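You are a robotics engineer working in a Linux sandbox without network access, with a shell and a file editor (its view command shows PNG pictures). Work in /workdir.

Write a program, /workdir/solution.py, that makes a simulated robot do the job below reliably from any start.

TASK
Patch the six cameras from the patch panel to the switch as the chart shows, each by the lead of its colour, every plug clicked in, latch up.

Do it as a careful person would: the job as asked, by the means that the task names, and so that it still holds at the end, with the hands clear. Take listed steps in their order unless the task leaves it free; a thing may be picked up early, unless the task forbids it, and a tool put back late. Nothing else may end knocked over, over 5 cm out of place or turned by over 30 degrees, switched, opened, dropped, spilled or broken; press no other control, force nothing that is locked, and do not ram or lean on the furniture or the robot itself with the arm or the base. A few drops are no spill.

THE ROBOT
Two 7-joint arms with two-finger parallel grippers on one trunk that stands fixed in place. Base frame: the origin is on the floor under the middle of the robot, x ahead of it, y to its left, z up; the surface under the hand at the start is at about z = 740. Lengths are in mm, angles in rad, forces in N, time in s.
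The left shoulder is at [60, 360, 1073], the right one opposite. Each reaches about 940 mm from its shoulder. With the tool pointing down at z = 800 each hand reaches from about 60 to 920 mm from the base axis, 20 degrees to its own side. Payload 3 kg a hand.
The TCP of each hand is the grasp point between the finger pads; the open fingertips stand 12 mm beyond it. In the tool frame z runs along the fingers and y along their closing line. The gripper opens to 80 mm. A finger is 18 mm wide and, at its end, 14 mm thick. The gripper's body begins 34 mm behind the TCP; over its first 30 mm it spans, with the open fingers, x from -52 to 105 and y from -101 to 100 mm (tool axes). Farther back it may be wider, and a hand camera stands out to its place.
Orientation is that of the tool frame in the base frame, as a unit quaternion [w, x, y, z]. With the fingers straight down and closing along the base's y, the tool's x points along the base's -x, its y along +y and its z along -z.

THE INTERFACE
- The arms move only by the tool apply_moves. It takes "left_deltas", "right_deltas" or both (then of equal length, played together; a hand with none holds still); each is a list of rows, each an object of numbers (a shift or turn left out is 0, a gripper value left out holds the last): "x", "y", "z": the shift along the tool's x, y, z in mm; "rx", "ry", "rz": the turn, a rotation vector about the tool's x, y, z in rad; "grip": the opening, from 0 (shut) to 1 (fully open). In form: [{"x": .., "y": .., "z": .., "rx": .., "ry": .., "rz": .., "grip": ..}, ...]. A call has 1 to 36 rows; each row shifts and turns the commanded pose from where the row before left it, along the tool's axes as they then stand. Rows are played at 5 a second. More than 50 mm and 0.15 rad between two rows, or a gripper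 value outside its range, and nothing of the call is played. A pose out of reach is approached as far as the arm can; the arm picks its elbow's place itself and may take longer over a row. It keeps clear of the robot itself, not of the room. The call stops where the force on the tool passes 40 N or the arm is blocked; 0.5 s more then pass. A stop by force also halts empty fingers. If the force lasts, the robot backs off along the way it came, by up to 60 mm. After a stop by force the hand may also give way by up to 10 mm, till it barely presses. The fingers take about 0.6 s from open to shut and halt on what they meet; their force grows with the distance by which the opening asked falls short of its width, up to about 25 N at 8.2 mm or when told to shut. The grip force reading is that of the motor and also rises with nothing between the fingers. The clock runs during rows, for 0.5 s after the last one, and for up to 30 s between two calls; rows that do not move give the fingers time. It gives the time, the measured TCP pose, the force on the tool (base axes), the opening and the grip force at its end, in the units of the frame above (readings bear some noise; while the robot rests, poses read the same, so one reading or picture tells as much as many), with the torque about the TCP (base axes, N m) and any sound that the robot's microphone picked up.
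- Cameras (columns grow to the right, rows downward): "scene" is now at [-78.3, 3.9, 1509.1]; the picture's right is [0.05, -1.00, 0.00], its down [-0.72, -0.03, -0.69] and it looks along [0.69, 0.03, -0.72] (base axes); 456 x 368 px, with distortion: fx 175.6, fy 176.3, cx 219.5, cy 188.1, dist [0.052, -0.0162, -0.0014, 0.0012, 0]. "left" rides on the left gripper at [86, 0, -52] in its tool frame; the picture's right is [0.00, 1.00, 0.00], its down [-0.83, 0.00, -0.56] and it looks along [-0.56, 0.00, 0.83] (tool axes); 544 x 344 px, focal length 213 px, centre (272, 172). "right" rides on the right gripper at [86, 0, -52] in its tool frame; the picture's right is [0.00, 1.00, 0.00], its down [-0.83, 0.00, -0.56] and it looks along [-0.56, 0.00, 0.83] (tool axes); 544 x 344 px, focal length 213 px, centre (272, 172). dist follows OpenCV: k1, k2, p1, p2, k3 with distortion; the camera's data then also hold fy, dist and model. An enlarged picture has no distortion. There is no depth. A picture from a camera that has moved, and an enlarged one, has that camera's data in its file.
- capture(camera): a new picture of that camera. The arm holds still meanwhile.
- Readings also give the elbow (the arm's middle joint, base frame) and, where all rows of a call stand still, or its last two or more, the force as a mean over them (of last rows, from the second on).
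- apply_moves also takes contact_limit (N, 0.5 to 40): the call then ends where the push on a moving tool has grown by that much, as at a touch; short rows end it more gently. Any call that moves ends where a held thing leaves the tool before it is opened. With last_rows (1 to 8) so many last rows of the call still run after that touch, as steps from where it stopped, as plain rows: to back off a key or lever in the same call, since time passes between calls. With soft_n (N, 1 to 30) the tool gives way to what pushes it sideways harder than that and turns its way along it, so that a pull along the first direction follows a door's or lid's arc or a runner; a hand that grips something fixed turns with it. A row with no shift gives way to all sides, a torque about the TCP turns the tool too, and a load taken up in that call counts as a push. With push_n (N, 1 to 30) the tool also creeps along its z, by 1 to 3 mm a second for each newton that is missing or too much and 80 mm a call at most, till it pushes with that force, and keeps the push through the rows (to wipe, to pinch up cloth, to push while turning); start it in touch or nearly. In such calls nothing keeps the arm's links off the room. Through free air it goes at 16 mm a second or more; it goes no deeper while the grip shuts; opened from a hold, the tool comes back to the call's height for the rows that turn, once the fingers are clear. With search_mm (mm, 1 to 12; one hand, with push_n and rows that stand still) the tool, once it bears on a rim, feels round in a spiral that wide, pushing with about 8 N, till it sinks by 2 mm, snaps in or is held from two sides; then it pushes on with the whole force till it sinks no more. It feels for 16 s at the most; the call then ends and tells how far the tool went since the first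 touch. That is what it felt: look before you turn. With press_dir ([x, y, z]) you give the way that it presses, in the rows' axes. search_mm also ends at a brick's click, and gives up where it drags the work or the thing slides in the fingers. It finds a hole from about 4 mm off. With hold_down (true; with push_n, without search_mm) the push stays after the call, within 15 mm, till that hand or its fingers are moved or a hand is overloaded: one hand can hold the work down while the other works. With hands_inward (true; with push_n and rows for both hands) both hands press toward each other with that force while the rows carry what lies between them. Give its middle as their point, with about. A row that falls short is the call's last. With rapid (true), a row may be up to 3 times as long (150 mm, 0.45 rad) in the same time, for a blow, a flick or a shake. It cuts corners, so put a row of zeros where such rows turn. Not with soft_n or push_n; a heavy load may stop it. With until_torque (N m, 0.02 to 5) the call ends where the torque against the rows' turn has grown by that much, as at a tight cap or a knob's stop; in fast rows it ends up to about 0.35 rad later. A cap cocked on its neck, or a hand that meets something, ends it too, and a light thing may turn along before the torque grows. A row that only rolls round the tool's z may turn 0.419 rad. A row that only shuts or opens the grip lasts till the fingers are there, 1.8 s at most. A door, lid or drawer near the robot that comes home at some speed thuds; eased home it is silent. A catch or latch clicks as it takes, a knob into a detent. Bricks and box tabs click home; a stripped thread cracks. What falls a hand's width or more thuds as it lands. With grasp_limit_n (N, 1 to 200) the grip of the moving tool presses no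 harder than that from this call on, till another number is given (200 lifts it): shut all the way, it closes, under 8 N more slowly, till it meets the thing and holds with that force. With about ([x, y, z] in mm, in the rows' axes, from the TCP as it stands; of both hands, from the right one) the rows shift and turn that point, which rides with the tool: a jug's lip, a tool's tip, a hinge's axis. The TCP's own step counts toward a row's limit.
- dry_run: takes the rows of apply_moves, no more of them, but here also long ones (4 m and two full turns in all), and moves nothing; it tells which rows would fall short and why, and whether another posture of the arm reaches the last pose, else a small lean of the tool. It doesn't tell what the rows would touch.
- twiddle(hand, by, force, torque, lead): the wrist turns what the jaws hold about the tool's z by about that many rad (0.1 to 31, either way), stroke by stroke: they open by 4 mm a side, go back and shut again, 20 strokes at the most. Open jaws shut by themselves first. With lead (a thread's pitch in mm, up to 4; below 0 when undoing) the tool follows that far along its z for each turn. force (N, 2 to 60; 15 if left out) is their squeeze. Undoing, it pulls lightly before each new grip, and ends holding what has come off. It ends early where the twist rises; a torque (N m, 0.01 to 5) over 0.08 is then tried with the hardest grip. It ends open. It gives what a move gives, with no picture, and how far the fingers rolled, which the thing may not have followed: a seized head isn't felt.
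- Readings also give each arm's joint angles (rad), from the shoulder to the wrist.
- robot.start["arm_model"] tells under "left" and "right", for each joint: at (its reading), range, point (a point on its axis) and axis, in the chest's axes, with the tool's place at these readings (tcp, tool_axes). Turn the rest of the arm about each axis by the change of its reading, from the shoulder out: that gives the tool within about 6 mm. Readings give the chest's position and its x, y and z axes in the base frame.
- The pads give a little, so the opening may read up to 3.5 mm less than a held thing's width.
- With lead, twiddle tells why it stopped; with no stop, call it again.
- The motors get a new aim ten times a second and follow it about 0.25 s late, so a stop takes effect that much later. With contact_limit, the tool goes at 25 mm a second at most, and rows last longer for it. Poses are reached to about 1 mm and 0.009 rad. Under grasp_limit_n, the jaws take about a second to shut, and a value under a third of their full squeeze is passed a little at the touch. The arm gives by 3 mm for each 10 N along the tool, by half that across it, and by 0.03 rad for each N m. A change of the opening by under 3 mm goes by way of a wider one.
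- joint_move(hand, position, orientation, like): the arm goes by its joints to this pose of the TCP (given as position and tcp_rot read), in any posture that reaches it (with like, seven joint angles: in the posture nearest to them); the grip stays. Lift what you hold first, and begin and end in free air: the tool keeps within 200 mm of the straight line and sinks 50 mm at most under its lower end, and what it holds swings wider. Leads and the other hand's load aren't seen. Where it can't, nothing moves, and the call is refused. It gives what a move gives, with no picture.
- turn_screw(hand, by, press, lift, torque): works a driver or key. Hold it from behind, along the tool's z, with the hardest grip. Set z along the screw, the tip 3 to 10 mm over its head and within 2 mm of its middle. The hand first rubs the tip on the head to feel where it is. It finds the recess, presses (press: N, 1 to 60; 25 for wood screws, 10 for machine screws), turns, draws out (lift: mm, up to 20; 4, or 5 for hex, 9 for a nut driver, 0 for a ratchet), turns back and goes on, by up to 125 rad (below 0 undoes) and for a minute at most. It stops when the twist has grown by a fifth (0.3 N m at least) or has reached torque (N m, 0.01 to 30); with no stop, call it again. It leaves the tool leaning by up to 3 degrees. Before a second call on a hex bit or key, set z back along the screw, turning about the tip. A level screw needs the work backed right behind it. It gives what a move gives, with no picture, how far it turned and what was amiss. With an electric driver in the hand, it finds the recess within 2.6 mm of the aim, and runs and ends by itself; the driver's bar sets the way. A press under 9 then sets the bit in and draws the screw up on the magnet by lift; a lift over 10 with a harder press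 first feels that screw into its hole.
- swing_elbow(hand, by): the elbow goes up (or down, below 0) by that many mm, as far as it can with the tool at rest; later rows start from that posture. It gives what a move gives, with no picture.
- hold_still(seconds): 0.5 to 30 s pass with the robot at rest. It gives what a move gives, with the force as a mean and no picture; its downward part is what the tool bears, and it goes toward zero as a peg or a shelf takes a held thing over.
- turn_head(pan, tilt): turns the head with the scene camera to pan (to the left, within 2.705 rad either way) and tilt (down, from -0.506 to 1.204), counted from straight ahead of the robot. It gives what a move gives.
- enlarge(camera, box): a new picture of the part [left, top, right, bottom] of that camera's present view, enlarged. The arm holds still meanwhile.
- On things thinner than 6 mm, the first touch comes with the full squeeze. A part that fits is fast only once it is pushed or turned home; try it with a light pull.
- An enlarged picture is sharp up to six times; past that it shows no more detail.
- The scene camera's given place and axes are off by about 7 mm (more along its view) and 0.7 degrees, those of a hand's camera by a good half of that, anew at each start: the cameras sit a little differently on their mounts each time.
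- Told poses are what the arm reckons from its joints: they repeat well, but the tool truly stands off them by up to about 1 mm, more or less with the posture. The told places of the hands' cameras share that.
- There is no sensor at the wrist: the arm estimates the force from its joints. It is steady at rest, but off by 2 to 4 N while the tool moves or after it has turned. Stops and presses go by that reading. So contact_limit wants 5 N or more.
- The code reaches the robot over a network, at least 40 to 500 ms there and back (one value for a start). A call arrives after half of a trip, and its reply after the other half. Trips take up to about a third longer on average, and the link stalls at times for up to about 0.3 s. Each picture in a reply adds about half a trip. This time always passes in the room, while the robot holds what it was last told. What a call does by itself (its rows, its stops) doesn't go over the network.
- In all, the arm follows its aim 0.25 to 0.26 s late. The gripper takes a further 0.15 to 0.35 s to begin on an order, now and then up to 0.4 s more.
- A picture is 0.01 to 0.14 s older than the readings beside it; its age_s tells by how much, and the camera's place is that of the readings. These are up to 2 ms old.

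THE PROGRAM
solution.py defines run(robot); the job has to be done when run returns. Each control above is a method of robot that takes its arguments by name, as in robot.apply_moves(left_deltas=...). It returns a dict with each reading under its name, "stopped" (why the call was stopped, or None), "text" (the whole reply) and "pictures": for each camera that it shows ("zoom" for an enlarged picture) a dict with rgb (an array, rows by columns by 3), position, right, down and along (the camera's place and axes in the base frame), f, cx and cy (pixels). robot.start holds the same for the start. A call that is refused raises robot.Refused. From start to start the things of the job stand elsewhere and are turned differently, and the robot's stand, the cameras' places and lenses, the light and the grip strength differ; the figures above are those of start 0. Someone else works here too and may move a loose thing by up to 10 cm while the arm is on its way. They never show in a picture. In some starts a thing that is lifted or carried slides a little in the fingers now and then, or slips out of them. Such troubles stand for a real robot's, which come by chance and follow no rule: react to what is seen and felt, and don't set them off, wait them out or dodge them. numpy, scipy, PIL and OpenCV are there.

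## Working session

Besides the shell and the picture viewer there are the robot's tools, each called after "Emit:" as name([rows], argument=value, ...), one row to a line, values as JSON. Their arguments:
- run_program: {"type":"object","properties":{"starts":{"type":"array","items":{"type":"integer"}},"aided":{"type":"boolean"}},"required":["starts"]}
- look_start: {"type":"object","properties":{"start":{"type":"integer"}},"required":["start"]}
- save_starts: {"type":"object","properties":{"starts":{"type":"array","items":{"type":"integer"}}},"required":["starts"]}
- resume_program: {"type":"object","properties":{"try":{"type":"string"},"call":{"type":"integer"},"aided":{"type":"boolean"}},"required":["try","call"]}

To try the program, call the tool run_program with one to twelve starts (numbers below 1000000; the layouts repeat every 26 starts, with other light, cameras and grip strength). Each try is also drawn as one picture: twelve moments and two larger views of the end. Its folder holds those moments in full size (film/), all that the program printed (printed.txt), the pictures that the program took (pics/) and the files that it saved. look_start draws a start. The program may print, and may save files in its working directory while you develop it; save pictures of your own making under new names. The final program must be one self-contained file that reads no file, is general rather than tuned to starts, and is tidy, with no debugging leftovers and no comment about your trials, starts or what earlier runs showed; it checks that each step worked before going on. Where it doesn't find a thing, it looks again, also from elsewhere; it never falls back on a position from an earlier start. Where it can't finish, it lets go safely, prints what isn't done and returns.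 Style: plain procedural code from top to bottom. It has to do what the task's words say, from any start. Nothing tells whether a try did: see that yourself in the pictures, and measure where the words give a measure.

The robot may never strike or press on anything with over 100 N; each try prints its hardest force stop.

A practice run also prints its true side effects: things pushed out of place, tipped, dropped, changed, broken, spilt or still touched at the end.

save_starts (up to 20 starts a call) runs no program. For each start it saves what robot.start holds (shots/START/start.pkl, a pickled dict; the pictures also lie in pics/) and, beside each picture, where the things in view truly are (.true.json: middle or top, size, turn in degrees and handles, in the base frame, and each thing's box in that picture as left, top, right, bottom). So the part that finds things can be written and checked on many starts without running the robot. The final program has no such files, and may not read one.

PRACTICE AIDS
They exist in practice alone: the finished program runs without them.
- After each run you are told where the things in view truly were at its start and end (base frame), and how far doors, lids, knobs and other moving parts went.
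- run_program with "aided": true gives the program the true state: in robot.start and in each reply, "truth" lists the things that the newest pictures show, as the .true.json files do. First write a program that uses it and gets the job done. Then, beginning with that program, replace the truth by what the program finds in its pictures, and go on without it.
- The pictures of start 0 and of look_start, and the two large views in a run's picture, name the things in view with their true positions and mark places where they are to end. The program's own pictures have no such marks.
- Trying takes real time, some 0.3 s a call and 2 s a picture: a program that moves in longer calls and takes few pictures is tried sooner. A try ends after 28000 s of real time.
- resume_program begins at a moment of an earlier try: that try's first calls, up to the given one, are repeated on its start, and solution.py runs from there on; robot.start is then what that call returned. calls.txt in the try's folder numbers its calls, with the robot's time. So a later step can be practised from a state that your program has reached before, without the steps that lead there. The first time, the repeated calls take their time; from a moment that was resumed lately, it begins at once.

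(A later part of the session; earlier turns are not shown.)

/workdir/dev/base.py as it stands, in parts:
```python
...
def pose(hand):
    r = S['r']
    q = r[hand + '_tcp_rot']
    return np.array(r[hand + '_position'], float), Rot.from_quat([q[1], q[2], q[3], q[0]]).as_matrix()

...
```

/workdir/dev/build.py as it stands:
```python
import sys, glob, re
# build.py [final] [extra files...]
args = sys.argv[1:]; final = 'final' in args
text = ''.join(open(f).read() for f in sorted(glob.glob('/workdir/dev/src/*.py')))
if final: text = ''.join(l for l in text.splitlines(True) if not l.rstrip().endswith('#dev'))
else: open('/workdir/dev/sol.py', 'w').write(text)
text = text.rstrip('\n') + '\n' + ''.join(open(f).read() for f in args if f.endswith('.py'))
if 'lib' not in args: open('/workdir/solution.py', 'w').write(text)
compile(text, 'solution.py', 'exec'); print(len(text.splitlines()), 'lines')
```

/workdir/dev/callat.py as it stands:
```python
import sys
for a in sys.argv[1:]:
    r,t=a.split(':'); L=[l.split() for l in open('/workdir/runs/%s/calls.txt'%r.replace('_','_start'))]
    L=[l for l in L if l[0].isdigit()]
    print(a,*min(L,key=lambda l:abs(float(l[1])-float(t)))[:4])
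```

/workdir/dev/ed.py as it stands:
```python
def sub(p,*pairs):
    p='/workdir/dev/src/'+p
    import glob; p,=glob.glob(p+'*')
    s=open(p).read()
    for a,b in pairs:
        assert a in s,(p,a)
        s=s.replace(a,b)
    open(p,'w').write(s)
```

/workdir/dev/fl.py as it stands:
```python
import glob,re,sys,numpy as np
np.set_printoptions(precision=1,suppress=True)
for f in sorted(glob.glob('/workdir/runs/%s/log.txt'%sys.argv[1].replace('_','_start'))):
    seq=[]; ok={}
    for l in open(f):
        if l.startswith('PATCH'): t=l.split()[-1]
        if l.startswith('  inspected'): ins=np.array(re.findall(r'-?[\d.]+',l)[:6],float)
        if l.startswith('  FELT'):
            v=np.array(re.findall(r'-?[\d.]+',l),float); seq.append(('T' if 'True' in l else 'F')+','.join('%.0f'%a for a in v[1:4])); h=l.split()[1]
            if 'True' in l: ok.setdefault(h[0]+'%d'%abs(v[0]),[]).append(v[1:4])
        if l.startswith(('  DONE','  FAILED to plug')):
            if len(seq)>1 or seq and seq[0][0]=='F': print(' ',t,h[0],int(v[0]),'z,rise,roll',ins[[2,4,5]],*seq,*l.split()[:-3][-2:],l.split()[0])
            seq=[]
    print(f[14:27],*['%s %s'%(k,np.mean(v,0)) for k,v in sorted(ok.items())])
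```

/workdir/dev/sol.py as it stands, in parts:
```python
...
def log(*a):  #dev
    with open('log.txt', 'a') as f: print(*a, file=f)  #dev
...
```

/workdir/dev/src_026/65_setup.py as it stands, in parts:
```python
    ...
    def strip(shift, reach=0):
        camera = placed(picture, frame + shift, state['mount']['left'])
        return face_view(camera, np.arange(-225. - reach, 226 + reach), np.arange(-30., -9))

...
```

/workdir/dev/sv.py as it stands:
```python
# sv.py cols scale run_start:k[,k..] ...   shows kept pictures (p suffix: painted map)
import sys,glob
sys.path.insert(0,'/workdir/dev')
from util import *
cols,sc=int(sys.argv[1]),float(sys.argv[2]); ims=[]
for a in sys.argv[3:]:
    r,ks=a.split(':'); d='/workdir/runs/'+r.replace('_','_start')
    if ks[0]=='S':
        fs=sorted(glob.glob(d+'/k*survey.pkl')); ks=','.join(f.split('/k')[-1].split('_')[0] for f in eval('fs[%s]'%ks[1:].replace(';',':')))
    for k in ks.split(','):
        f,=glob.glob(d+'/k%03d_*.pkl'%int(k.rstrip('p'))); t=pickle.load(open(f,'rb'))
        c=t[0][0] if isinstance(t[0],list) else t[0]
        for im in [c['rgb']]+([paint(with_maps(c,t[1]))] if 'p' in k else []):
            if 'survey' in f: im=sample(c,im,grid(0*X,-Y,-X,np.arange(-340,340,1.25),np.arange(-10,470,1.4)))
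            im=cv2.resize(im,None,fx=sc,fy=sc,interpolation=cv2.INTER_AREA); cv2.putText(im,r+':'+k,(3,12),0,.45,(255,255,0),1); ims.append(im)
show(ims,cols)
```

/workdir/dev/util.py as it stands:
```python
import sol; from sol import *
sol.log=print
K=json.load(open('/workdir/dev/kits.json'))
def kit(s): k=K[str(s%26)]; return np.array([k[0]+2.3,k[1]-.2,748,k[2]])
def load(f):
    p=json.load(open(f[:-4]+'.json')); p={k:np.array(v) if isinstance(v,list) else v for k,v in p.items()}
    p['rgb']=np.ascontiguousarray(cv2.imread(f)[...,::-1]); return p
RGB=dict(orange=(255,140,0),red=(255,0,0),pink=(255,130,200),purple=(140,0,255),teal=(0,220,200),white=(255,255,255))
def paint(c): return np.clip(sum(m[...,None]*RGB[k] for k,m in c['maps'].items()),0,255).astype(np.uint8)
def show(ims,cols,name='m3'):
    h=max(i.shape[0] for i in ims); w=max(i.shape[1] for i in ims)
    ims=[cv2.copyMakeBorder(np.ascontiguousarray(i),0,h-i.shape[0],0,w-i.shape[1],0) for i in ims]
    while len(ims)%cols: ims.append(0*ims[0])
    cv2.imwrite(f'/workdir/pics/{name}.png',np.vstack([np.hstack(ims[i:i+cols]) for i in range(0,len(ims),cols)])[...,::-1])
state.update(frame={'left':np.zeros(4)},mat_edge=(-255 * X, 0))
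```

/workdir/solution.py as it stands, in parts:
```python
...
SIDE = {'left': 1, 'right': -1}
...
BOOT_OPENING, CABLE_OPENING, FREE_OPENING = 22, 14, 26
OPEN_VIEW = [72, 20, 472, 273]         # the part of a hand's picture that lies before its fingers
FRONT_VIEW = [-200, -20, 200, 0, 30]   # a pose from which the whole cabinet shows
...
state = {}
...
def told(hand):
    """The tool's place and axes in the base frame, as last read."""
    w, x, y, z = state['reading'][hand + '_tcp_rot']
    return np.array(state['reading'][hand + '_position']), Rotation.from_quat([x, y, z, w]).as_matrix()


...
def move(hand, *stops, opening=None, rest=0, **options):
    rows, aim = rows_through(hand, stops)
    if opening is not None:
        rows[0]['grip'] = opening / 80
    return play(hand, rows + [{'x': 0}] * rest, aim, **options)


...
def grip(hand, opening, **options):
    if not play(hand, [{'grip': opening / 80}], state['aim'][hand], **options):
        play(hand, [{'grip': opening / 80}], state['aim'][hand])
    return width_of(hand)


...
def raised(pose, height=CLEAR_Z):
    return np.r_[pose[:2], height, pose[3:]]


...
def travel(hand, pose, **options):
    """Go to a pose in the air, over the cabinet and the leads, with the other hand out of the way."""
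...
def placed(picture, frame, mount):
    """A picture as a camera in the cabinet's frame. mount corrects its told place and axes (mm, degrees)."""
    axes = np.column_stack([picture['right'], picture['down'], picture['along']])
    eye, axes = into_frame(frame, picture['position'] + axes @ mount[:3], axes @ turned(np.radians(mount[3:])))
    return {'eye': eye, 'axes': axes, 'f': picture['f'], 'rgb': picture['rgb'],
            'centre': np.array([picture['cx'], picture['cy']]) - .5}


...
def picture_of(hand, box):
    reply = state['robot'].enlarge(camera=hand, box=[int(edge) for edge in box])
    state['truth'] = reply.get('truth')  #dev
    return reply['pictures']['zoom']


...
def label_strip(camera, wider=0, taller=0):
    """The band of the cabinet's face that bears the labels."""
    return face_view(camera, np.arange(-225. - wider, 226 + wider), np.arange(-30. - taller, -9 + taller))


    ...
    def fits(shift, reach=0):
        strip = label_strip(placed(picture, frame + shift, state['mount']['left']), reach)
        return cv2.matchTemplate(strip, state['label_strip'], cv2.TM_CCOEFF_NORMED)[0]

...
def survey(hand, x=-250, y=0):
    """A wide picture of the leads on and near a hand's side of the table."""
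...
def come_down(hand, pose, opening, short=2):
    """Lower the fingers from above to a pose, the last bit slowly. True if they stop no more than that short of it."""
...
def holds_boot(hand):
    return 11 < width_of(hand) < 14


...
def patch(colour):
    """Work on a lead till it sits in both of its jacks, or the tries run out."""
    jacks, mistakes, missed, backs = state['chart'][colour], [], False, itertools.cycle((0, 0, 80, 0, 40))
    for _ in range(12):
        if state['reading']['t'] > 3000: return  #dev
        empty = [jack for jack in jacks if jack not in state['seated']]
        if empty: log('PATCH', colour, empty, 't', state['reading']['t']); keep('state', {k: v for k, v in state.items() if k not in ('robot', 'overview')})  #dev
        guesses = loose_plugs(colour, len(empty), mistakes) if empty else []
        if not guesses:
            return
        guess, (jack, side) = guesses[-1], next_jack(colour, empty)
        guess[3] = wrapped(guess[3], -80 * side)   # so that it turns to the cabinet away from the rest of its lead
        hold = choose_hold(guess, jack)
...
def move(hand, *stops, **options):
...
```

View /workdir/pics/m3.png

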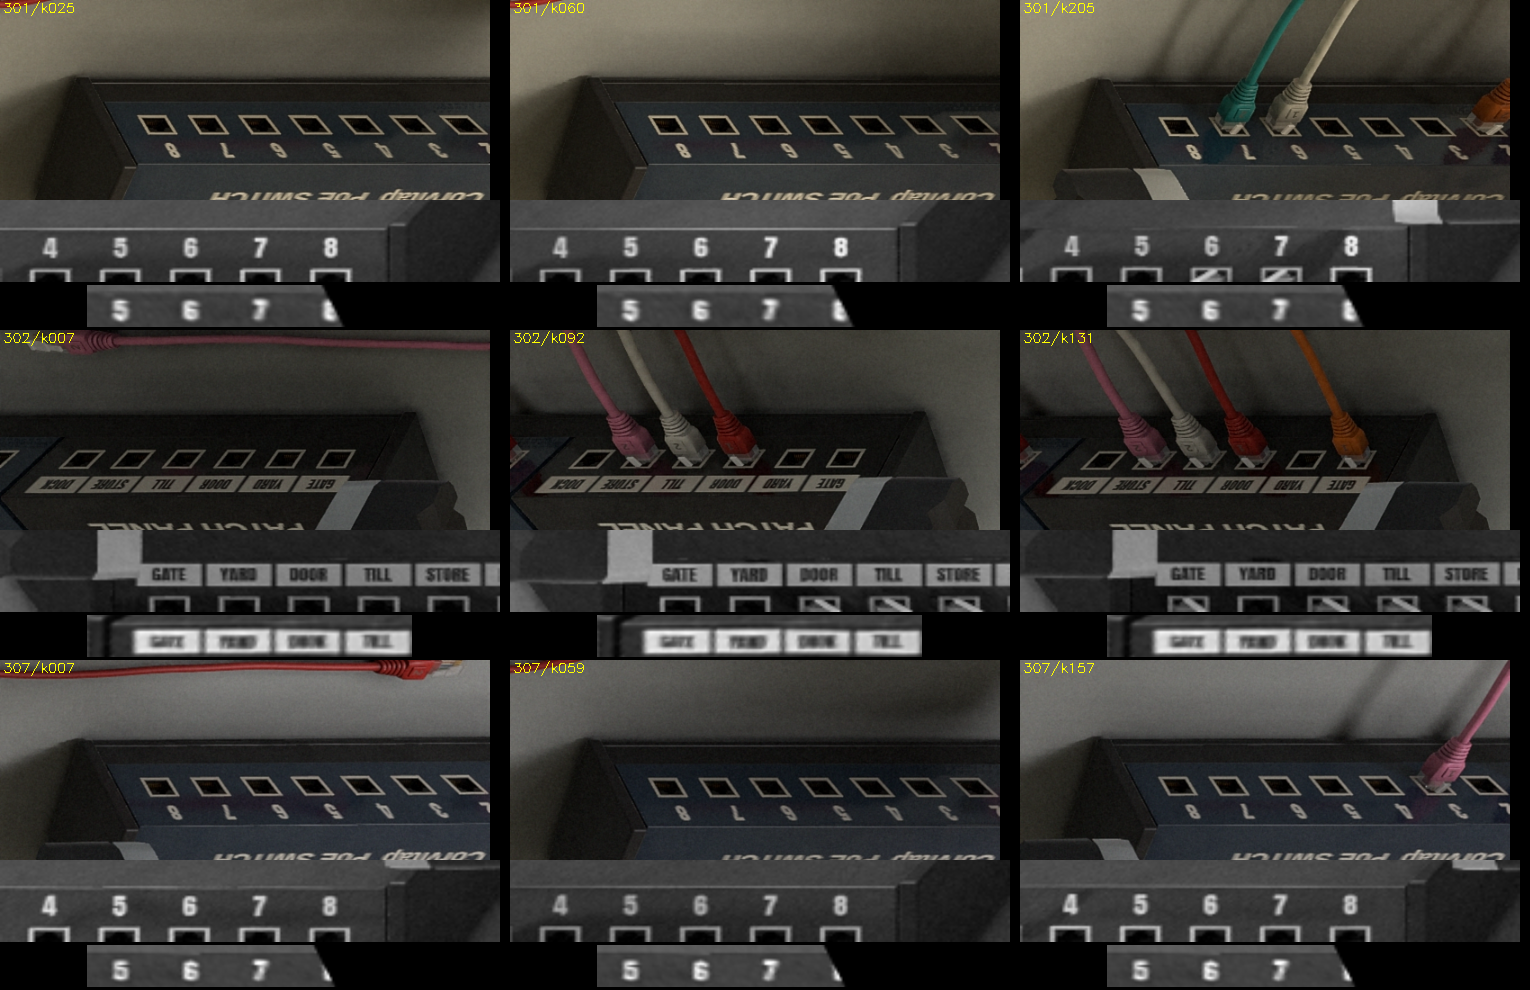

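```bash
cd /workdir/runs; for d in 03[37]_start*; do echo -n "$d: "; grep "^   glance" $d/log.txt | awk '{print substr($2,1,1) $4","$5}' | sort | uniq -c | sort -rn | head -6 | awk '{printf "%s×%s  ", $2,$1}'; echo; done; grep -h calibrated 037_start30[1247]/log.txt
```

```text
033_start30: l-1,-1×46  r0,0×42  l-2,-1×32  r0,1×12  r-1,1×9  l-1,0×8  
033_start40: r2,-2×25  l1,1×19  l1,0×16  r2,-1×14  l2,1×7  r1,-1×4  
033_start41: l1,-1×25  r1,0×18  r0,0×12  l0,0×11  r0,1×8  r-1,1×8  
033_start42: r2,1×33  l0,0×21  l-1,-1×17  r1,1×12  l1,0×5  l0,-1×3  
033_start43: r0,0×30  r1,0×18  l-1,-3×13  l-1,-2×10  l0,-1×9  r0,1×7  
033_start44: r2,0×38  l0,0×31  l-1,0×14  r3,0×1  r2,-1×1  l35,2×1  
033_start45: l1,1×27  r1,0×22  r0,0×10  l1,0×3  r-27,0×2  l0,1×2  
033_start46: r0,0×39  l-1,0×28  l0,1×19  r0,1×11  r-1,1×3  l-2,-1×3  
037_start301: r0,1×55  l-2,-1×25  r28,1×19  l-1,-1×18  l-1,0×13  r1,1×9  
037_start302: r1,0×46  l0,-1×26  l28,-1×13  l1,-1×6  l28,-2×2  r1,1×1  
037_start303: r1,0×36  l-1,-1×24  l0,-1×23  r2,0×12  
037_start304: r0,0×30  l-1,-1×27  r-1,0×22  l-2,-2×8  l-2,-1×7  r1,0×1  
037_start305: l-1,-2×43  r1,1×41  l-2,-2×4  
037_start306: r0,0×49  l0,0×41  l0,-1×10  
037_start307: r28,0×39  l0,0×30  l-1,0×8  r28,-1×1  l0,-1×1  l-1,-1×1  
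037_start308: r1,0×32  l-1,-1×28  l-1,0×17  r1,1×6  r2,0×3  l0,-1×2  
calibrated left [10, 9, 8, 7] [743.83, -126.59, 748.26, 1.29] [-0.76, -0.24, 2.09, -0.18, 0.15, 0.02]
calibrated right [9, 9, 8, 8] [742.24, -125.33, 747.66, 1.32] [-3.28, 1.58, 0.5, -0.27, 0.11, 0.11]
calibrated left [9, 9, 8, 7] [788.16, 21.09, 747.65, -0.91] [4.21, 5.39, -5.79, -0.16, 0.17, -0.02]
calibrated right [9, 10, 8, 8] [788.34, 20.41, 748.14, -1.11] [1.85, -1.47, -4.92, 0.02, -0.17, 0.04]
calibrated left [9, 9, 8, 7] [747.64, -25.33, 748.21, -1.63] [2.16, 0.87, -4.05, -0.14, 0.06, 0.34]
calibrated right [9, 10, 8, 7] [746.06, -25.21, 748.85, -1.64] [-2.96, 5.53, 10.67, 0.06, -0.29, -0.29]
calibrated left [10, 9, 8, 7] [739.56, -129.38, 748.28, 0.97] [-2.23, 2.65, -0.4, -0.15, 0.16, -0.16]
calibrated right [10, 10, 8, 8] [738.21, -130.04, 748.32, 1.04] [1.6, -1.8, -3.87, 0.01, 0.2, 0.27]
```

```bash
cd /workdir/dev; cat > t27.py <<'E'
import sys,glob,re
from util import *
for d in sorted(glob.glob('/workdir/runs/03[37]_start*')):
    out=[]
    for f in sorted(glob.glob(d+'/k*glance.pkl')):
        c,seen,known=pickle.load(open(f,'rb'))
        m=cv2.matchTemplate(seen,known,cv2.TM_CCOEFF_NORMED); out.append('%d/%d'%(100*m[6:15,31:40].max(),100*m.max()))
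    if out: print(d[14:],*out[::1+len(out)//12])
E
python3 t27.py; python3 fl.py '037*' | cut -c1-330; grep -E "^PATCH red|inspected red|gold|FAILED" ../runs/037_start301/log.txt | sed -n '/PATCH red .2. t 1044/,+34p' | cut -c1-75 | tr '\n' ' ' | sed 's/PATCH/\n/g; s/  */ /g'
```

```text
033_start30 28/35 25/36 33/33
033_start40 -19/15 -2/14 5/19
033_start41 5/26 5/18 -4/17
033_start42 17/26 2/30 24/25
033_start43 1/19 3/19 14/30
033_start44 -16/17 -17/6 20/21
033_start45 -16/10 2/7 46/64 47/64 48/65
033_start46 5/34 10/11 3/13
037_start301 67/69 72/72 69/72 66/69 69/71 67/70 64/65 60/66 67/71 23/79 65/66
037_start302 67/71 64/71 64/72 65/70 63/67 64/69 62/70 57/69
037_start307 62/76 68/77 58/78 53/76 55/77 52/76 59/78 59/76 59/79 57/76
  1475.1 l 0 z,rise,roll [-3.4 -3.5  0. ] F-12,8,4 F-12,8,5 F-12,1,16 T2,0,-1 12.8 12.8 DONE
  1727.6 r 0 z,rise,roll [6.5 0.  0. ] F2,0,2 12.8 12.8 DONE
  2265.2 l 0 z,rise,roll [6.5 0.  0. ] F2,-0,3 12.8 12.8 DONE
037_start301/ l0 [0.1 0.  0. ] l180 [1.6 0.  0.7] r0 [ 2.5 -0.4 -0.1] r180 [ 1.8 -0.1 -0.6]
037_start302/ l0 [ 2.8 -0.4  0.6] l180 [ 1.5 -0.8 -0.4] r0 [1.6 0.4 0.3] r180 [ 1.6  0.5 -0.5]
037_start303/ l0 [-1.4 -0.2  0.1] l180 [-0.2 -0.2  0.6] r0 [ 2.5 -0.3  0.2] r180 [ 1.1 -0.2 -1. ]
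  590.7 r 0 z,rise,roll [4.2 0.  0. ] F-3,0,-6 F-3,-0,-7 F-8,2,-1 F6,0,-0 12.6 12.3 DONE
  1328.5 l 0 z,rise,roll [-2.6 -2.8  0. ] F-10,-1,-0 12.6 12.0 FAILED
037_start304/ l0 [-0.7 -0.1  0.5] l180 [1.2 0.  0.1] r0 [ 2.9  0.2 -0.4] r180 [ 1.3 -0.1 -0.4]
037_start305/ l0 [-0.4  0.2  0.5] l180 [1.  0.2 0.4] r0 [ 1.8  0.2 -0.4] r180 [ 2.1  0.4 -0.8]
037_start306/ l0 [-1.8  0.2  0.1] l180 [-0.1 -0.4 -0.1] r0 [ 1.9 -0.2  0.3] r180 [ 1.2 -0.4 -0.7]
  1247.2 r 0 z,rise,roll [-3.8 -2.2  0. ] F2,0,-3 F3,0,-3 F-8,1,-1 T5,0,-1 12.8 12.8 DONE
  1397.5 l -180 z,rise,roll [-2.6 -5.2 -6. ] F-3,-1,-1 12.8 12.5 FAILED
  2280.6 l 0 z,rise,roll [-3.8 -2.3  0. ] F2,0,-2 12.8 12.8 DONE
037_start307/ l0 [-0.4 -0.   0.2] l180 [0.  0.1 0.1] r0 [ 3.3  0.1 -0.8] r180 [ 1.   0.1 -0.7]
  744.7 l -180 z,rise,roll [-3.4 -1.8  0. ] F1,-1,-2 12.8 12.8 DONE
037_start308/ l0 [-0.9 -0.3 -0.4] l180 [ 0.6 -0.2 -0.3] r0 [ 2.5  0.  -0.6] r180 [ 1.1  0.  -0.7]
```

```bash
cd /workdir/dev; cat > pl.py <<'E'
# pl.py run t0 t1 : short account of each PATCH
import sys,re
r,t0,t1=sys.argv[1],float(sys.argv[2]),float(sys.argv[3]); on=0
for l in open('/workdir/runs/%s/log.txt'%r.replace('_','_start')):
    if l[:5] in('PATCH','CHECK','SPREA'):
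        on=t0-1<=float(l.split()[-1])<=t1+1
        if on: print('\n'+l.strip()[6:],end=' ')
    elif on and re.search('kept.*(survey|inspect)|inspected|gold|FAILED|crowding|hold |FELT|  cable',l):
        print(re.sub(r' +',' ',re.sub(r'guess.*|kept |inspected \w+|_inspect.*|urvey|jack \d+|(?<=cable) \d+ \[.*?\]','',l.strip())),end='; ')
print()
E
python3 pl.py 037_301 1044 1375; python3 pl.py 037_301 2534 2716;  python3 pl.py 037_307 1398 1644
```

```text
red [2] t 1043.7 k121_s; k122_s; k123_s; hold None ; k124;  [-65.5 137.8 10.6 27. -12. -6. ] fit 0.73 ; gold 0 white 48; crowding 0.02; cable [-114.8 112.3 16. 27. ]; 
red [2] t 1114.3 k126_s; hold ('left', 0, 8) ; k127;  [-411.7 72.5 -0.8 102.2 0. -20.9] fit 0.70 ; gold 14 white 20 ROLLED; crowding 0.00; cable [-374.5 -13.1 0.8 150.2]; 
red [2] t 1164.3 k129_s; hold ('left', -180, 8) ; k130;  [-365.1 -74.3 -0.8 240.7 -0.5 47.9] fit 0.59 ; gold 38 white 14 ROLLED; crowding 0.00; cable [-349.4 -46.3 -2.1 240.7]; 
red [2] t 1215.1 k132_s; hold ('left', -180, 8) ; k133;  [-399.7 24.8 -0.7 109.2 0. -21.1] fit 0.83 ; gold 13 white 43; crowding 0.00; FAILED to take; width 14.8; 
red [2] t 1249.1 k135_s; hold ('left', -180, 8) ; k136;  [-400. 24.1 -0.4 109.3 -7.9 -23.8] fit 0.85 ; gold 14 white 43; crowding 0.00; cable [-381.6 -28.5 3.2 109.3]; 
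red [2] t 1292.3 k138_s; hold ('left', 0, 8) ; k139;  [-333. 44.3 -0.8 95.5 0. -18. ] fit 0.70 ; gold 10 white 23; crowding 0.00; FAILED to take; width 14.2; 
red [2] t 1324.5 k141_s; hold ('left', 0, 8) ; k142;  [-328.9 39.6 -1.1 89.2 0. -21.1] fit 0.70 ; gold 13 white 22; crowding 0.00; cable [-329.7 7.6 0.4 86.2]; 
red [2] t 1375.2 k144_s; hold ('left', -180, 8) ; k145;  [-397.8 22.1 0. 110.7 -8. -20.9] fit 0.86 ; gold 14 white 46; crowding 0.00; FAILED to take; width 14.8; 

pink [8] t 2533.9 k243_s; hold ('right', 0, 8) ; k244;  [-189.4 72.5 5.4 -116.3 0. 0. ] fit 0.60 ; gold 6 white 50; crowding 0.40; cable [-175.5 101.4 5.4 -113.3]; 
pink [8] t 2581.7 k248_s; hold ('right', 0, 8) ; k249;  [-176. 74.7 5.4 -110.7 0. 0. ] fit 0.82 ; gold 0 white 50; crowding 0.25; cable [-150.2 144. 2.5 -113.7]; 
pink [8] t 2653.6 k253_s; hold ('right', 0, 8) ; k254;  [-255.5 27.7 0.4 -112.3 -6.6 0. ] fit 0.81 ; gold 6 white 50; crowding 0.11; cable [-217.1 110.7 6.4 -124.3]; 
pink [8] t 2715.9 k260_s; hold ('right', 0, 8) ; k261;  [-249.3 15.7 3.8 -102.2 -4.7 18. ] fit 0.84 ; gold 7 white 44; crowding 0.08; cable [-221.5 102. 8.9 -129.2]; 

red [2] t 1397.5 k141_s; hold ('left', -180, 8) ; k142;  [-315.4 49.2 -2.6 147. -5.2 -6. ] fit 0.81 ; gold 8 white 50; crowding 0.00; FELT left yaw -180 click False off [-3.3 -0.6 -1.2 0.1 1.2] pulled 5.1 w 12.5; FAILED to plug in width 12.8 12.5 at jack False; 
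red [2] t 1480.5 k145_s; hold ('left', -180, 8) ; k146;  [-368.3 36.4 -3. 178.5 -3.9 0. ] fit 0.80 ; gold 5 white 50; crowding 0.00; FAILED to take; width 22.1; 
red [2] t 1516.6 k149_s; hold ('left', -180, 8) ; k150;  [-368.4 36.4 -3.8 178.4 -3.9 0. ] fit 0.80 ; gold 6 white 50; crowding 0.00; cable [-294.4 34.7 1. 178.4]; 
red [2] t 1562.9 k152_s; hold ('left', -180, 8) ; k153;  [-278. 14.9 -0.4 249.3 -5.4 21.1] fit 0.79 ; gold 8 white 49; crowding 0.10; cable [-254. 78.4 2.5 249.3]; 
red [2] t 1615.2 k155_s; hold ('left', -180, 8) ; k156;  [-430.9 -8.5 5.2 170.8 -22. -45. ] fit 0.79 ; gold 33 white 28 ROLLED; crowding 0.00; cable [-401.1 -13.1 16.5 173.8]; FAILED cable 14.4; 
white [3, 11] t 1643.9 k159_s; k164_s; k165_s; k166_s; hold ('left', 0, 8) ; k167;  [-278.7 -76.8 -4.1 -90.7 -0.5 0. ] fit 0.08 ; 
```

```bash
cd /workdir/dev; python3 sv.py 4 .7 037_301:122,126,129,132,135,138,141,144,243,248 037_307:141,145,149,152,155,164; python3 seg.py 037_307 1516 1562 f | cut -c1-150 | tail -22;  python3 seg.py 037_301 2550 2582 f | cut -c1-150
```

```text
 seen red 0.66 [-371 39 170] 0.45 [-206 9 90] 0.44 [-243 37 0] 0.38 [-326 42 10]
 r 1528.7 [-200 -400 250 0 -0] F[0 0 -0] w 70.1
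 hold ('left', -180, 8) jack 2
 l 1532.1 [-363 2 125 -10 0] F[-0 1 0] w 70.1
 l 1534.2 [-351 71 125 -10 0] F[0 -0 -0] w 70.1
 inspected red [-368.4 36.4 -3.8 178.4 -3.9 0. ] fit 0.80 guess [-371.4 39.3 170. ]
 gold 6 white 50
 crowding 0.00
 cable 12 [6 5 4 3 2 1 0 0 1 2 3] [-294.4 34.7 1. 178.4]
 l 1538.0 [-294 35 100 -2 0] F[-1 -0 0] w 14.1
 l 1539.5 [-294 35 28 -2 -0] F[-0 0 1] w 14.1
 l 1541.7 [-294 35 6 -2 -0] F[2 1 0] w 14.1
 l 1543.1 [-294 35 6 -2 0] F[0 -0 -0] w 3.8
 l 1545.7 [-294 35 51 -2 -0] F[-1 0 -1] w 3.8
 l 1548.0 [-327 14 51 -16 0] F[-1 1 2] w 3.8
 l 1550.2 [-350 -9 51 -30 0] F[-1 1 -1] w 3.8
 l 1552.2 [-364 -38 51 -45 -0] F[0 0 -1] w 3.8
 l 1555.2 [-363 -38 5 -45 0] F[-1 0 1] w 3.8
 l 1556.6 [-363 -38 5 -45 0] F[-0 0 2] w 25.9
 l 1558.1 [-354 -29 9 -45 0] F[-2 -1 1] w 50.9
 l 1559.9 [-355 -29 26 -45 0] F[1 2 -3] w 50.9
 l 1561.4 [-355 -29 26 -45 0] F[2 1 -2] w 69.8
 r 2551.1 [-152 67 125 -120 0] F[7 6 0] w 70.3
 inspected pink [-189.4 72.5 5.4 -116.3 0. 0. ] fit 0.60 guess [-189.8 71.4 -120. ]
 gold 6 white 50
 crowding 0.40
 cable 11 [12 12 13 14 14 12 12 13 16 16] [-175.5 101.4 5.4 -113.3]
 r 2558.5 [-176 101 100 67 -0] F[2 2 -0] w 14.1
 r 2559.9 [-176 101 35 67 -0] F[0 3 -0] w 14.1
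 r 2562.0 [-176 101 13 67 0] err[1 0 4 -0 0] F[2 0 8] w 14.2
 r 2563.2 [-175 102 14 67 0] err[2 -0 2 -0 -0] F[7 -2 8] w 3.4
 r 2565.8 [-176 101 58 67 0] err[-1 0 -3 -0 0] F[2 3 -0] w 3.4
 r 2567.2 [-250 66 58 60 -0] err[70 33 -1 5 1] F[5 1 0] w 3.4 ["stop 2: CONTACT'"]
 r 2568.5 [-250 66 58 60 0] err[65 32 -2 5 -0] F[1 2 0] w 3.4 ["stop 2: CONTACT'"]
 r 2569.9 [-250 66 58 60 -0] err[63 30 -1 4 1] F[6 3 1] w 3.4 ["stop 2: CONTACT'"]
 r 2572.9 [-187 96 13 64 0] err[3 1 8 -0 0] F[4 2 0] w 3.4 ["stop 7: CONTACT'"]
 r 2574.8 [-187 96 13 64 1] err[4 2 8 -0 0] F[4 2 1] w 3.4 ["stop 5: CONTACT'"]
 r 2576.8 [-183 98 21 64 1] F[0 -1 1] w 26.2
 r 2578.5 [-183 98 40 64 1] F[1 0 -0] w 26.4
 r 2579.9 [-185 96 100 65 0] F[-1 1 -1] w 26.4
 r 2581.7 [-185 96 100 65 0] F[1 1 -1] w 70.5
PATCH pink [8] t 2581.7
```

View /workdir/pics/m3.png

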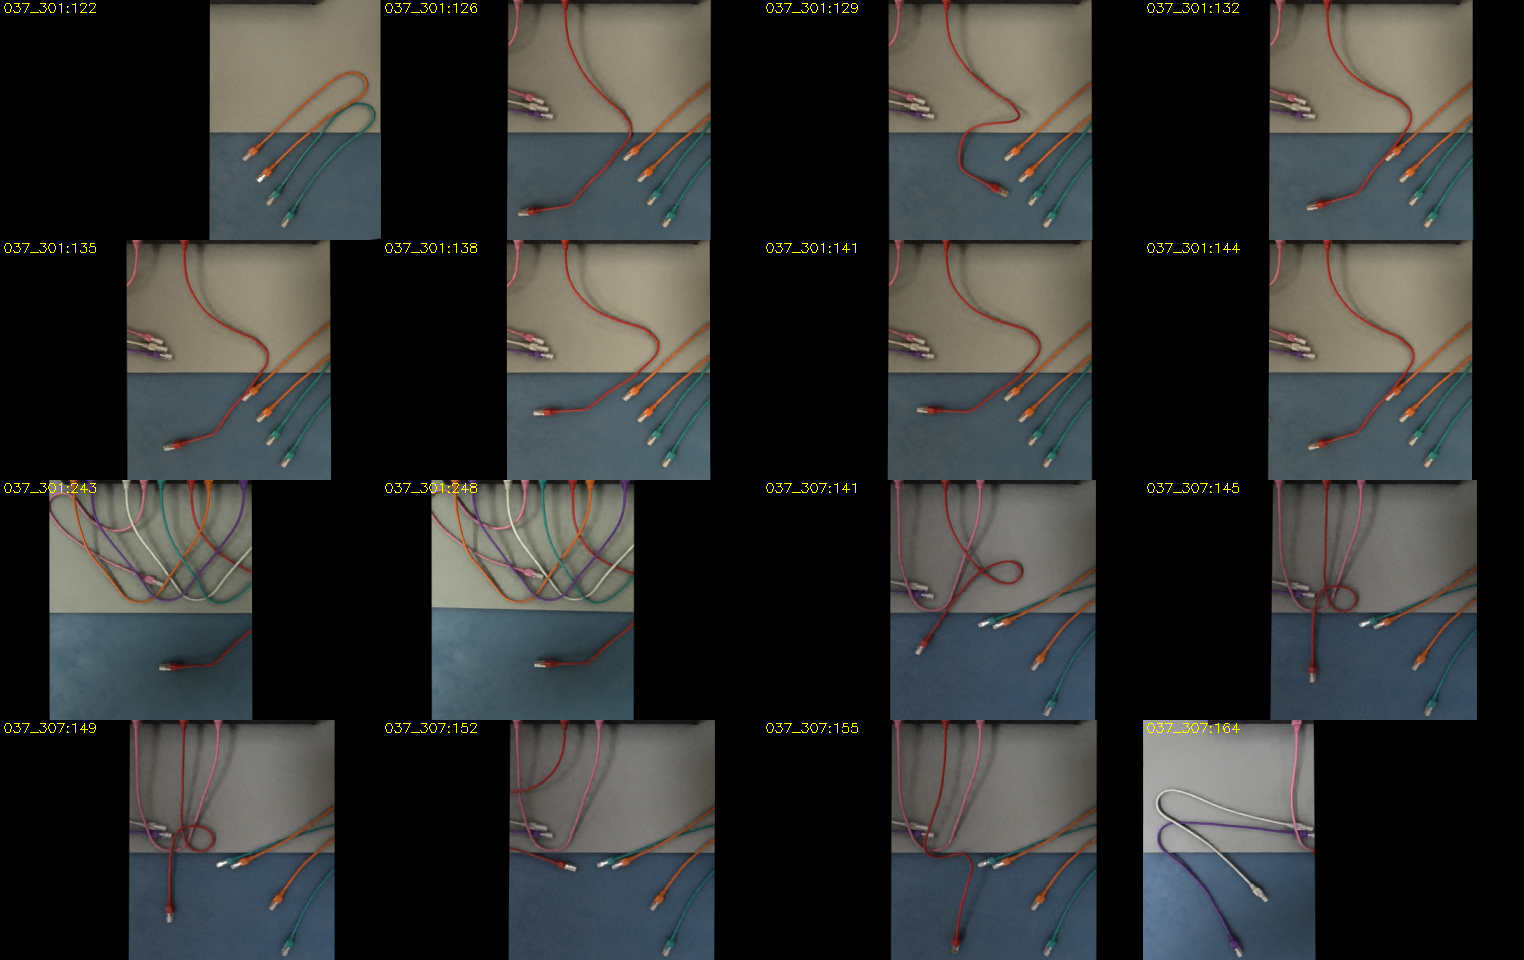

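```bash
cd /workdir/dev; python3 - <<'E'
from ed import sub
sub('65',('''    if sum(np.linalg.norm(working - place) < 40 for place in state['alarms']) >= 2:
''','''    if len(state['alarms']) >= 6 or sum(np.linalg.norm(working - place) < 40 for place in state['alarms']) >= 2:
'''),
("so no alarm is raised where that hand has stood at two false ones.","so false alarms are limited to two for each of its places and six in all."),
('''    _, fit, _, spot = cv2.minMaxLoc(cv2.matchTemplate(seen, known, cv2.TM_CCOEFF_NORMED))
    stayed = fit > .5 and np.abs(np.array(spot) - [35, 10]).max() < 5
    log('   glance', hand, '%.2f' % fit, spot[0] - 35, spot[1] - 10);''','''    fits = cv2.matchTemplate(seen, known, cv2.TM_CCOEFF_NORMED)
    stayed = fits[6:15, 31:40].max() > max(.42, fits.max() - .12)
    _, fit, _, spot = cv2.minMaxLoc(fits); log('   glance', hand, '%.2f' % fit, spot[0] - 35, spot[1] - 10);'''),
('''def follow_cabinet():''','''def front_picture():
    travel('left', FRONT_VIEW, opening=80, rest=2)
    return picture_of('left', OPEN_VIEW)


def follow_cabinet():'''),
('''    travel('left', FRONT_VIEW, opening=80, rest=2)
    picture, frame = picture_of('left', OPEN_VIEW), state['frame']['left']
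''','''    picture, frame = front_picture(), state['frame']['left']
'''))
sub('90',('''            state['label_strip'] = label_strip(placed(picture, state['frame']['left'], state['mount']['left']))
            if not follow_cabinet():
''','''            remember_face(picture)
            if not follow_cabinet():
                remember_face(front_picture())
'''))
sub('65',('''def follow_cabinet():''','''def remember_face(picture):
    state['label_strip'] = label_strip(placed(picture, state['frame']['left'], state['mount']['left']))


def follow_cabinet():'''))
sub('20',("aside * SIDE[hand], 250, 0, 0]","aside * SIDE[hand], 250, 0, 5]"))
sub('80',('''def take_plug(hand, pose):
    if come_down(hand, pose, BOOT_OPENING) and grip(hand, 0) and holds_boot(hand):
        return True
''','''def set_straight(hand, pose):
    """Free a boot that is jammed over its edges: grip it lightly and higher up, then slide down along it."""
    grip(hand, BOOT_OPENING)
    move(hand, (raised(pose, pose[2] + 3), 3))
    grip(hand, 0, grasp_limit_n=2)
    move(hand, (raised(pose, pose[2] - 1), 1), rest=2)
    move(hand, (pose, 1))
    grip(hand, 0, grasp_limit_n=200)


def take_plug(hand, pose):
    if come_down(hand, pose, BOOT_OPENING):
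        if 13.4 < grip(hand, 0) < 16.5:
            log('  CAUGHT_EDGES')  #dev
            set_straight(hand, pose)
        if holds_boot(hand):
            return True
'''),
("mistakes, missed, backs = state['chart'][colour], [], False,","mistakes, misses, backs = state['chart'][colour], [], 0,"),
("range(12)","range(20)"),("awkward or missed or","awkward or misses >= 2 or"),("            missed = False\n","            misses = 0\n"),("            missed = True\n","            misses += 1\n"),
("else refuge)\n        else:","else refuge)\n            misses = 0\n        else:"))
E
echo 037 > resume_from; python3 callat.py 037_301:1215; cat > e7.py <<'E'


def run(robot):
    import glob
    src, colour = open('/workdir/dev/resume_from').read().split()
    ss = [pickle.load(open(f, 'rb')) for f in sorted(glob.glob('/workdir/runs/%s_start%s/k*_state.pkl' % (src, os.getcwd().split('start')[-1])))]
    state.update(min(ss, key=lambda s: abs(s['reading']['t'] - robot.start['t'])))
    state.update(robot=robot, kept=0, alarms=[])
    state['reading'] = robot.hold_still(seconds=.5)
    state['aim'] = {hand: told(hand) for hand in SIDE}
    remember_face(front_picture())
    patch(colour)
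    survey('right'); survey('left')
    log('END', sorted(state['seated']), state['reading']['t'])
E
echo 037 red > resume_from; python3 build.py e7.py; sed -i "s/\['t'\] > 3000/['t'] > 1420/" ../solution.py
```

```text
037_301:1215 715 1215.1 s apply_moves
1302 lines
```

```bash
cd /workdir; ls runs | tail -3; grep -n "1420\|def set_straight\|def remember_face" solution.py; cat dev/resume_from
```

```text
037_start306
037_start307
037_start308
745:def remember_face(picture):
1111:def set_straight(hand, pose):
1193:        if state['reading']['t'] > 1420: return  #dev
037 red
```

Emit:
resume_program(try="037_start301", call=715)

```text
start 301: the program ran to its end; ended at 1312 s after 49 calls; force stops 0; side effects: none; picture: runs/038_start301/film.png
truly, at the start (base frame, mm): orange patch lead middle [601.0, -322.0, 751.0]; first orange patch plug middle [577.0, -181.0, 753.0], turned 1.0 degrees; second orange patch plug middle [619.0, -181.0, 753.0], turned 1.0 degrees; purple patch lead middle [523.0, 63.0, 751.0]; first purple patch plug middle [505.0, -79.0, 753.0], turned -179.0 degrees; second purple patch plug middle [547.0, -79.0, 753.0], turned -179.0 degrees; red patch lead middle [671.0, -321.0, 751.0]; first red patch plug middle [647.0, -180.0, 753.0], turned 1.0 degrees; second red patch plug middle [689.0, -179.0, 753.0], turned 1.0 degrees; white patch lead middle [593.0, 64.0, 751.0]; first white patch plug middle [575.0, -78.0, 753.0], turned -179.0 degrees; second white patch plug middle [617.0, -77.0, 753.0], turned -179.0 degrees; pink patch lead middle [663.0, 65.0, 751.0]; first pink patch plug middle [645.0, -77.0, 753.0], turned -179.0 degrees; second pink patch plug middle [687.0, -76.0, 753.0], turned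 -179.0 degrees; teal patch lead middle [530.0, -324.0, 751.0]
truly, at the end (base frame, mm): orange patch lead middle [532.0, -354.0, 750.0]; first orange patch plug middle [410.0, -268.0, 745.0], turned 50.0 degrees; second orange patch plug middle [452.0, -243.0, 746.0], turned 47.0 degrees; purple patch lead middle [478.0, 87.0, 748.0]; first purple patch plug middle [297.0, 39.0, 745.0], turned 115.0 degrees; second purple patch plug middle [522.0, -77.0, 753.0], turned 171.0 degrees; red patch lead middle [596.0, -68.0, 769.0]; first red patch plug middle [731.0, 9.0, 786.0], turned -89.0 degrees; second red patch plug middle [734.0, -123.0, 786.0], turned -89.0 degrees; white patch lead middle [539.0, 84.0, 751.0]; first white patch plug middle [403.0, 0.0, 745.0], turned 130.0 degrees; second white patch plug middle [537.0, -69.0, 753.0], turned 167.0 degrees; pink patch lead middle [652.0, 38.0, 758.0]; first pink patch plug middle [554.0, -62.0, 753.0], turned 158.0 degrees; second pink patch plug middle [732.0, -47.0, 786.0], turned -89.0 degrees; teal patch lead middle [461.0, -377.0, 747.0]
```

```bash
cd /workdir/dev; python3 seg.py 038_301 1215 1300 f | cut -c1-150
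```

```text
 l 1218.9 [-200 -20 200 -0 30] F[-1 -4 0] w 79.8
PATCH red [2] t 1218.9
 l 1221.8 [-200 400 250 0 5] F[-3 -4 0] w 79.8
 r 1226.2 [-250 -0 300 90 -22] F[-2 -2 -2] w 70.0
 glance left 0.92 -1 -1
 seen red 0.75 [-400 25 110] 0.43 [-294 -105 150] 0.41 [-185 -94 70] 0.38 [-213 -128 -150]
 r 1231.7 [-200 -400 250 0 5] F[-1 1 -2] w 70.0
 hold ('left', -180, 8) jack 2
 l 1235.3 [-428 -0 125 -70 -0] F[-1 -2 0] w 79.8
 l 1237.0 [-362 24 125 -70 0] F[-2 -0 0] w 79.8
 inspected red [-399.5 24.9 -0.4 109.3 0. -21.1] fit 0.82 guess [-400.2 25.7 110. ]
 gold 17 white 41
 crowding 0.00
 l 1240.5 [-399 24 100 -71 -8] F[-1 0 1] w 21.9
 glance right 0.84 0 1
 l 1242.3 [-399 24 30 -71 -8] F[-1 -1 2] w 21.9
 l 1244.4 [-399 24 8 -71 -8] F[0 -0 1] w 21.9
 l 1245.6 [-399 24 8 -71 -8] F[-1 -1 1] w 14.8
 CAUGHT_EDGES
 l 1247.1 [-399 24 8 -71 -8] F[-1 -0 0] w 21.9
 l 1248.2 [-399 24 11 -71 -8] F[2 -1 -1] w 21.9
 l 1250.2 [-399 24 11 -71 -8] F[1 -2 -1] w 13.2
 l 1252.2 [-399 24 7 -71 -8] F[1 1 2] w 13.2
 l 1253.1 [-399 24 8 -71 -8] F[1 1 2] w 13.2
 l 1254.5 [-399 24 8 -71 -8] F[1 -1 3] w 12.4
 l 1259.9 [-41 136 100 -180 -8] F[1 0 0] w 12.4
 glance right 0.83 0 1
 l 1262.2 [-41 136 47 -180 -8] F[1 -0 1] w 12.4
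 l 1263.6 [-32 136 47 -180 -8] F[0 2 -2] w 12.4
 l 1274.5 [-32 136 46 -180 -8] err[6 8 -4 -0 0] F[-3 -1 -2] w 12.4 ['the left : [-0.1, 8.5, -3.7]']
 l 1275.7 [-31 144 42 -180 -8] err[5 0 1 0 -0] F[-3 2 0] w 12.4 ["stop 3: CONTACT'"]
 FELT left yaw -180 click False off [-11.2 8.3 -4.7 -0. 0.4] pulled -0.1 w 12.4
 l 1277.4 [-41 145 43 -180 -8] F[2 0 -1] w 12.4
 l 1279.0 [-32 136 47 -180 -8] F[-1 1 1] w 12.4
 l 1285.6 [-32 136 47 -180 -8] err[19 -0 3 0 1] F[-2 -0 -0] w 12.4 ['the left : [12.4, 0.7, 3.6]', 'heard: snap', 'stop 1: it sank| is no
 l 1287.3 [-18 136 50 -180 -7] err[5 0 0 -0 0] F[-1 1 -0] w 12.4 ["stop 5: CONTACT'"]
 FELT left yaw -180 click True off [ 1.6 -0.3 3.3 0.1 0.6] pulled -0.0 w 12.4
 l 1288.1 [-14 136 50 -180 -7] F[-0 1 -1] w 12.4
 DONE width 12.4 12.4 at jack True
 l 1289.5 [-14 136 50 -180 -7] F[0 0 -1] w 13.2
 l 1291.1 [-14 136 64 -180 -7] err[0 0 -4 -0 -0] F[0 0 1] w 7.8 ['stop 5: the held thing left the tool| is now the measured one']
 l 1292.8 [-13 136 60 -180 -8] F[-3 2 1] w 70.0
 l 1294.0 [-13 136 100 -180 -8] F[1 -1 1] w 70.0
 l 1299.7 [-200 400 250 -0 5] F[-2 -4 -3] w 70.0
```

```bash
cd /workdir/dev; python3 build.py
```

```text
1288 lines
```

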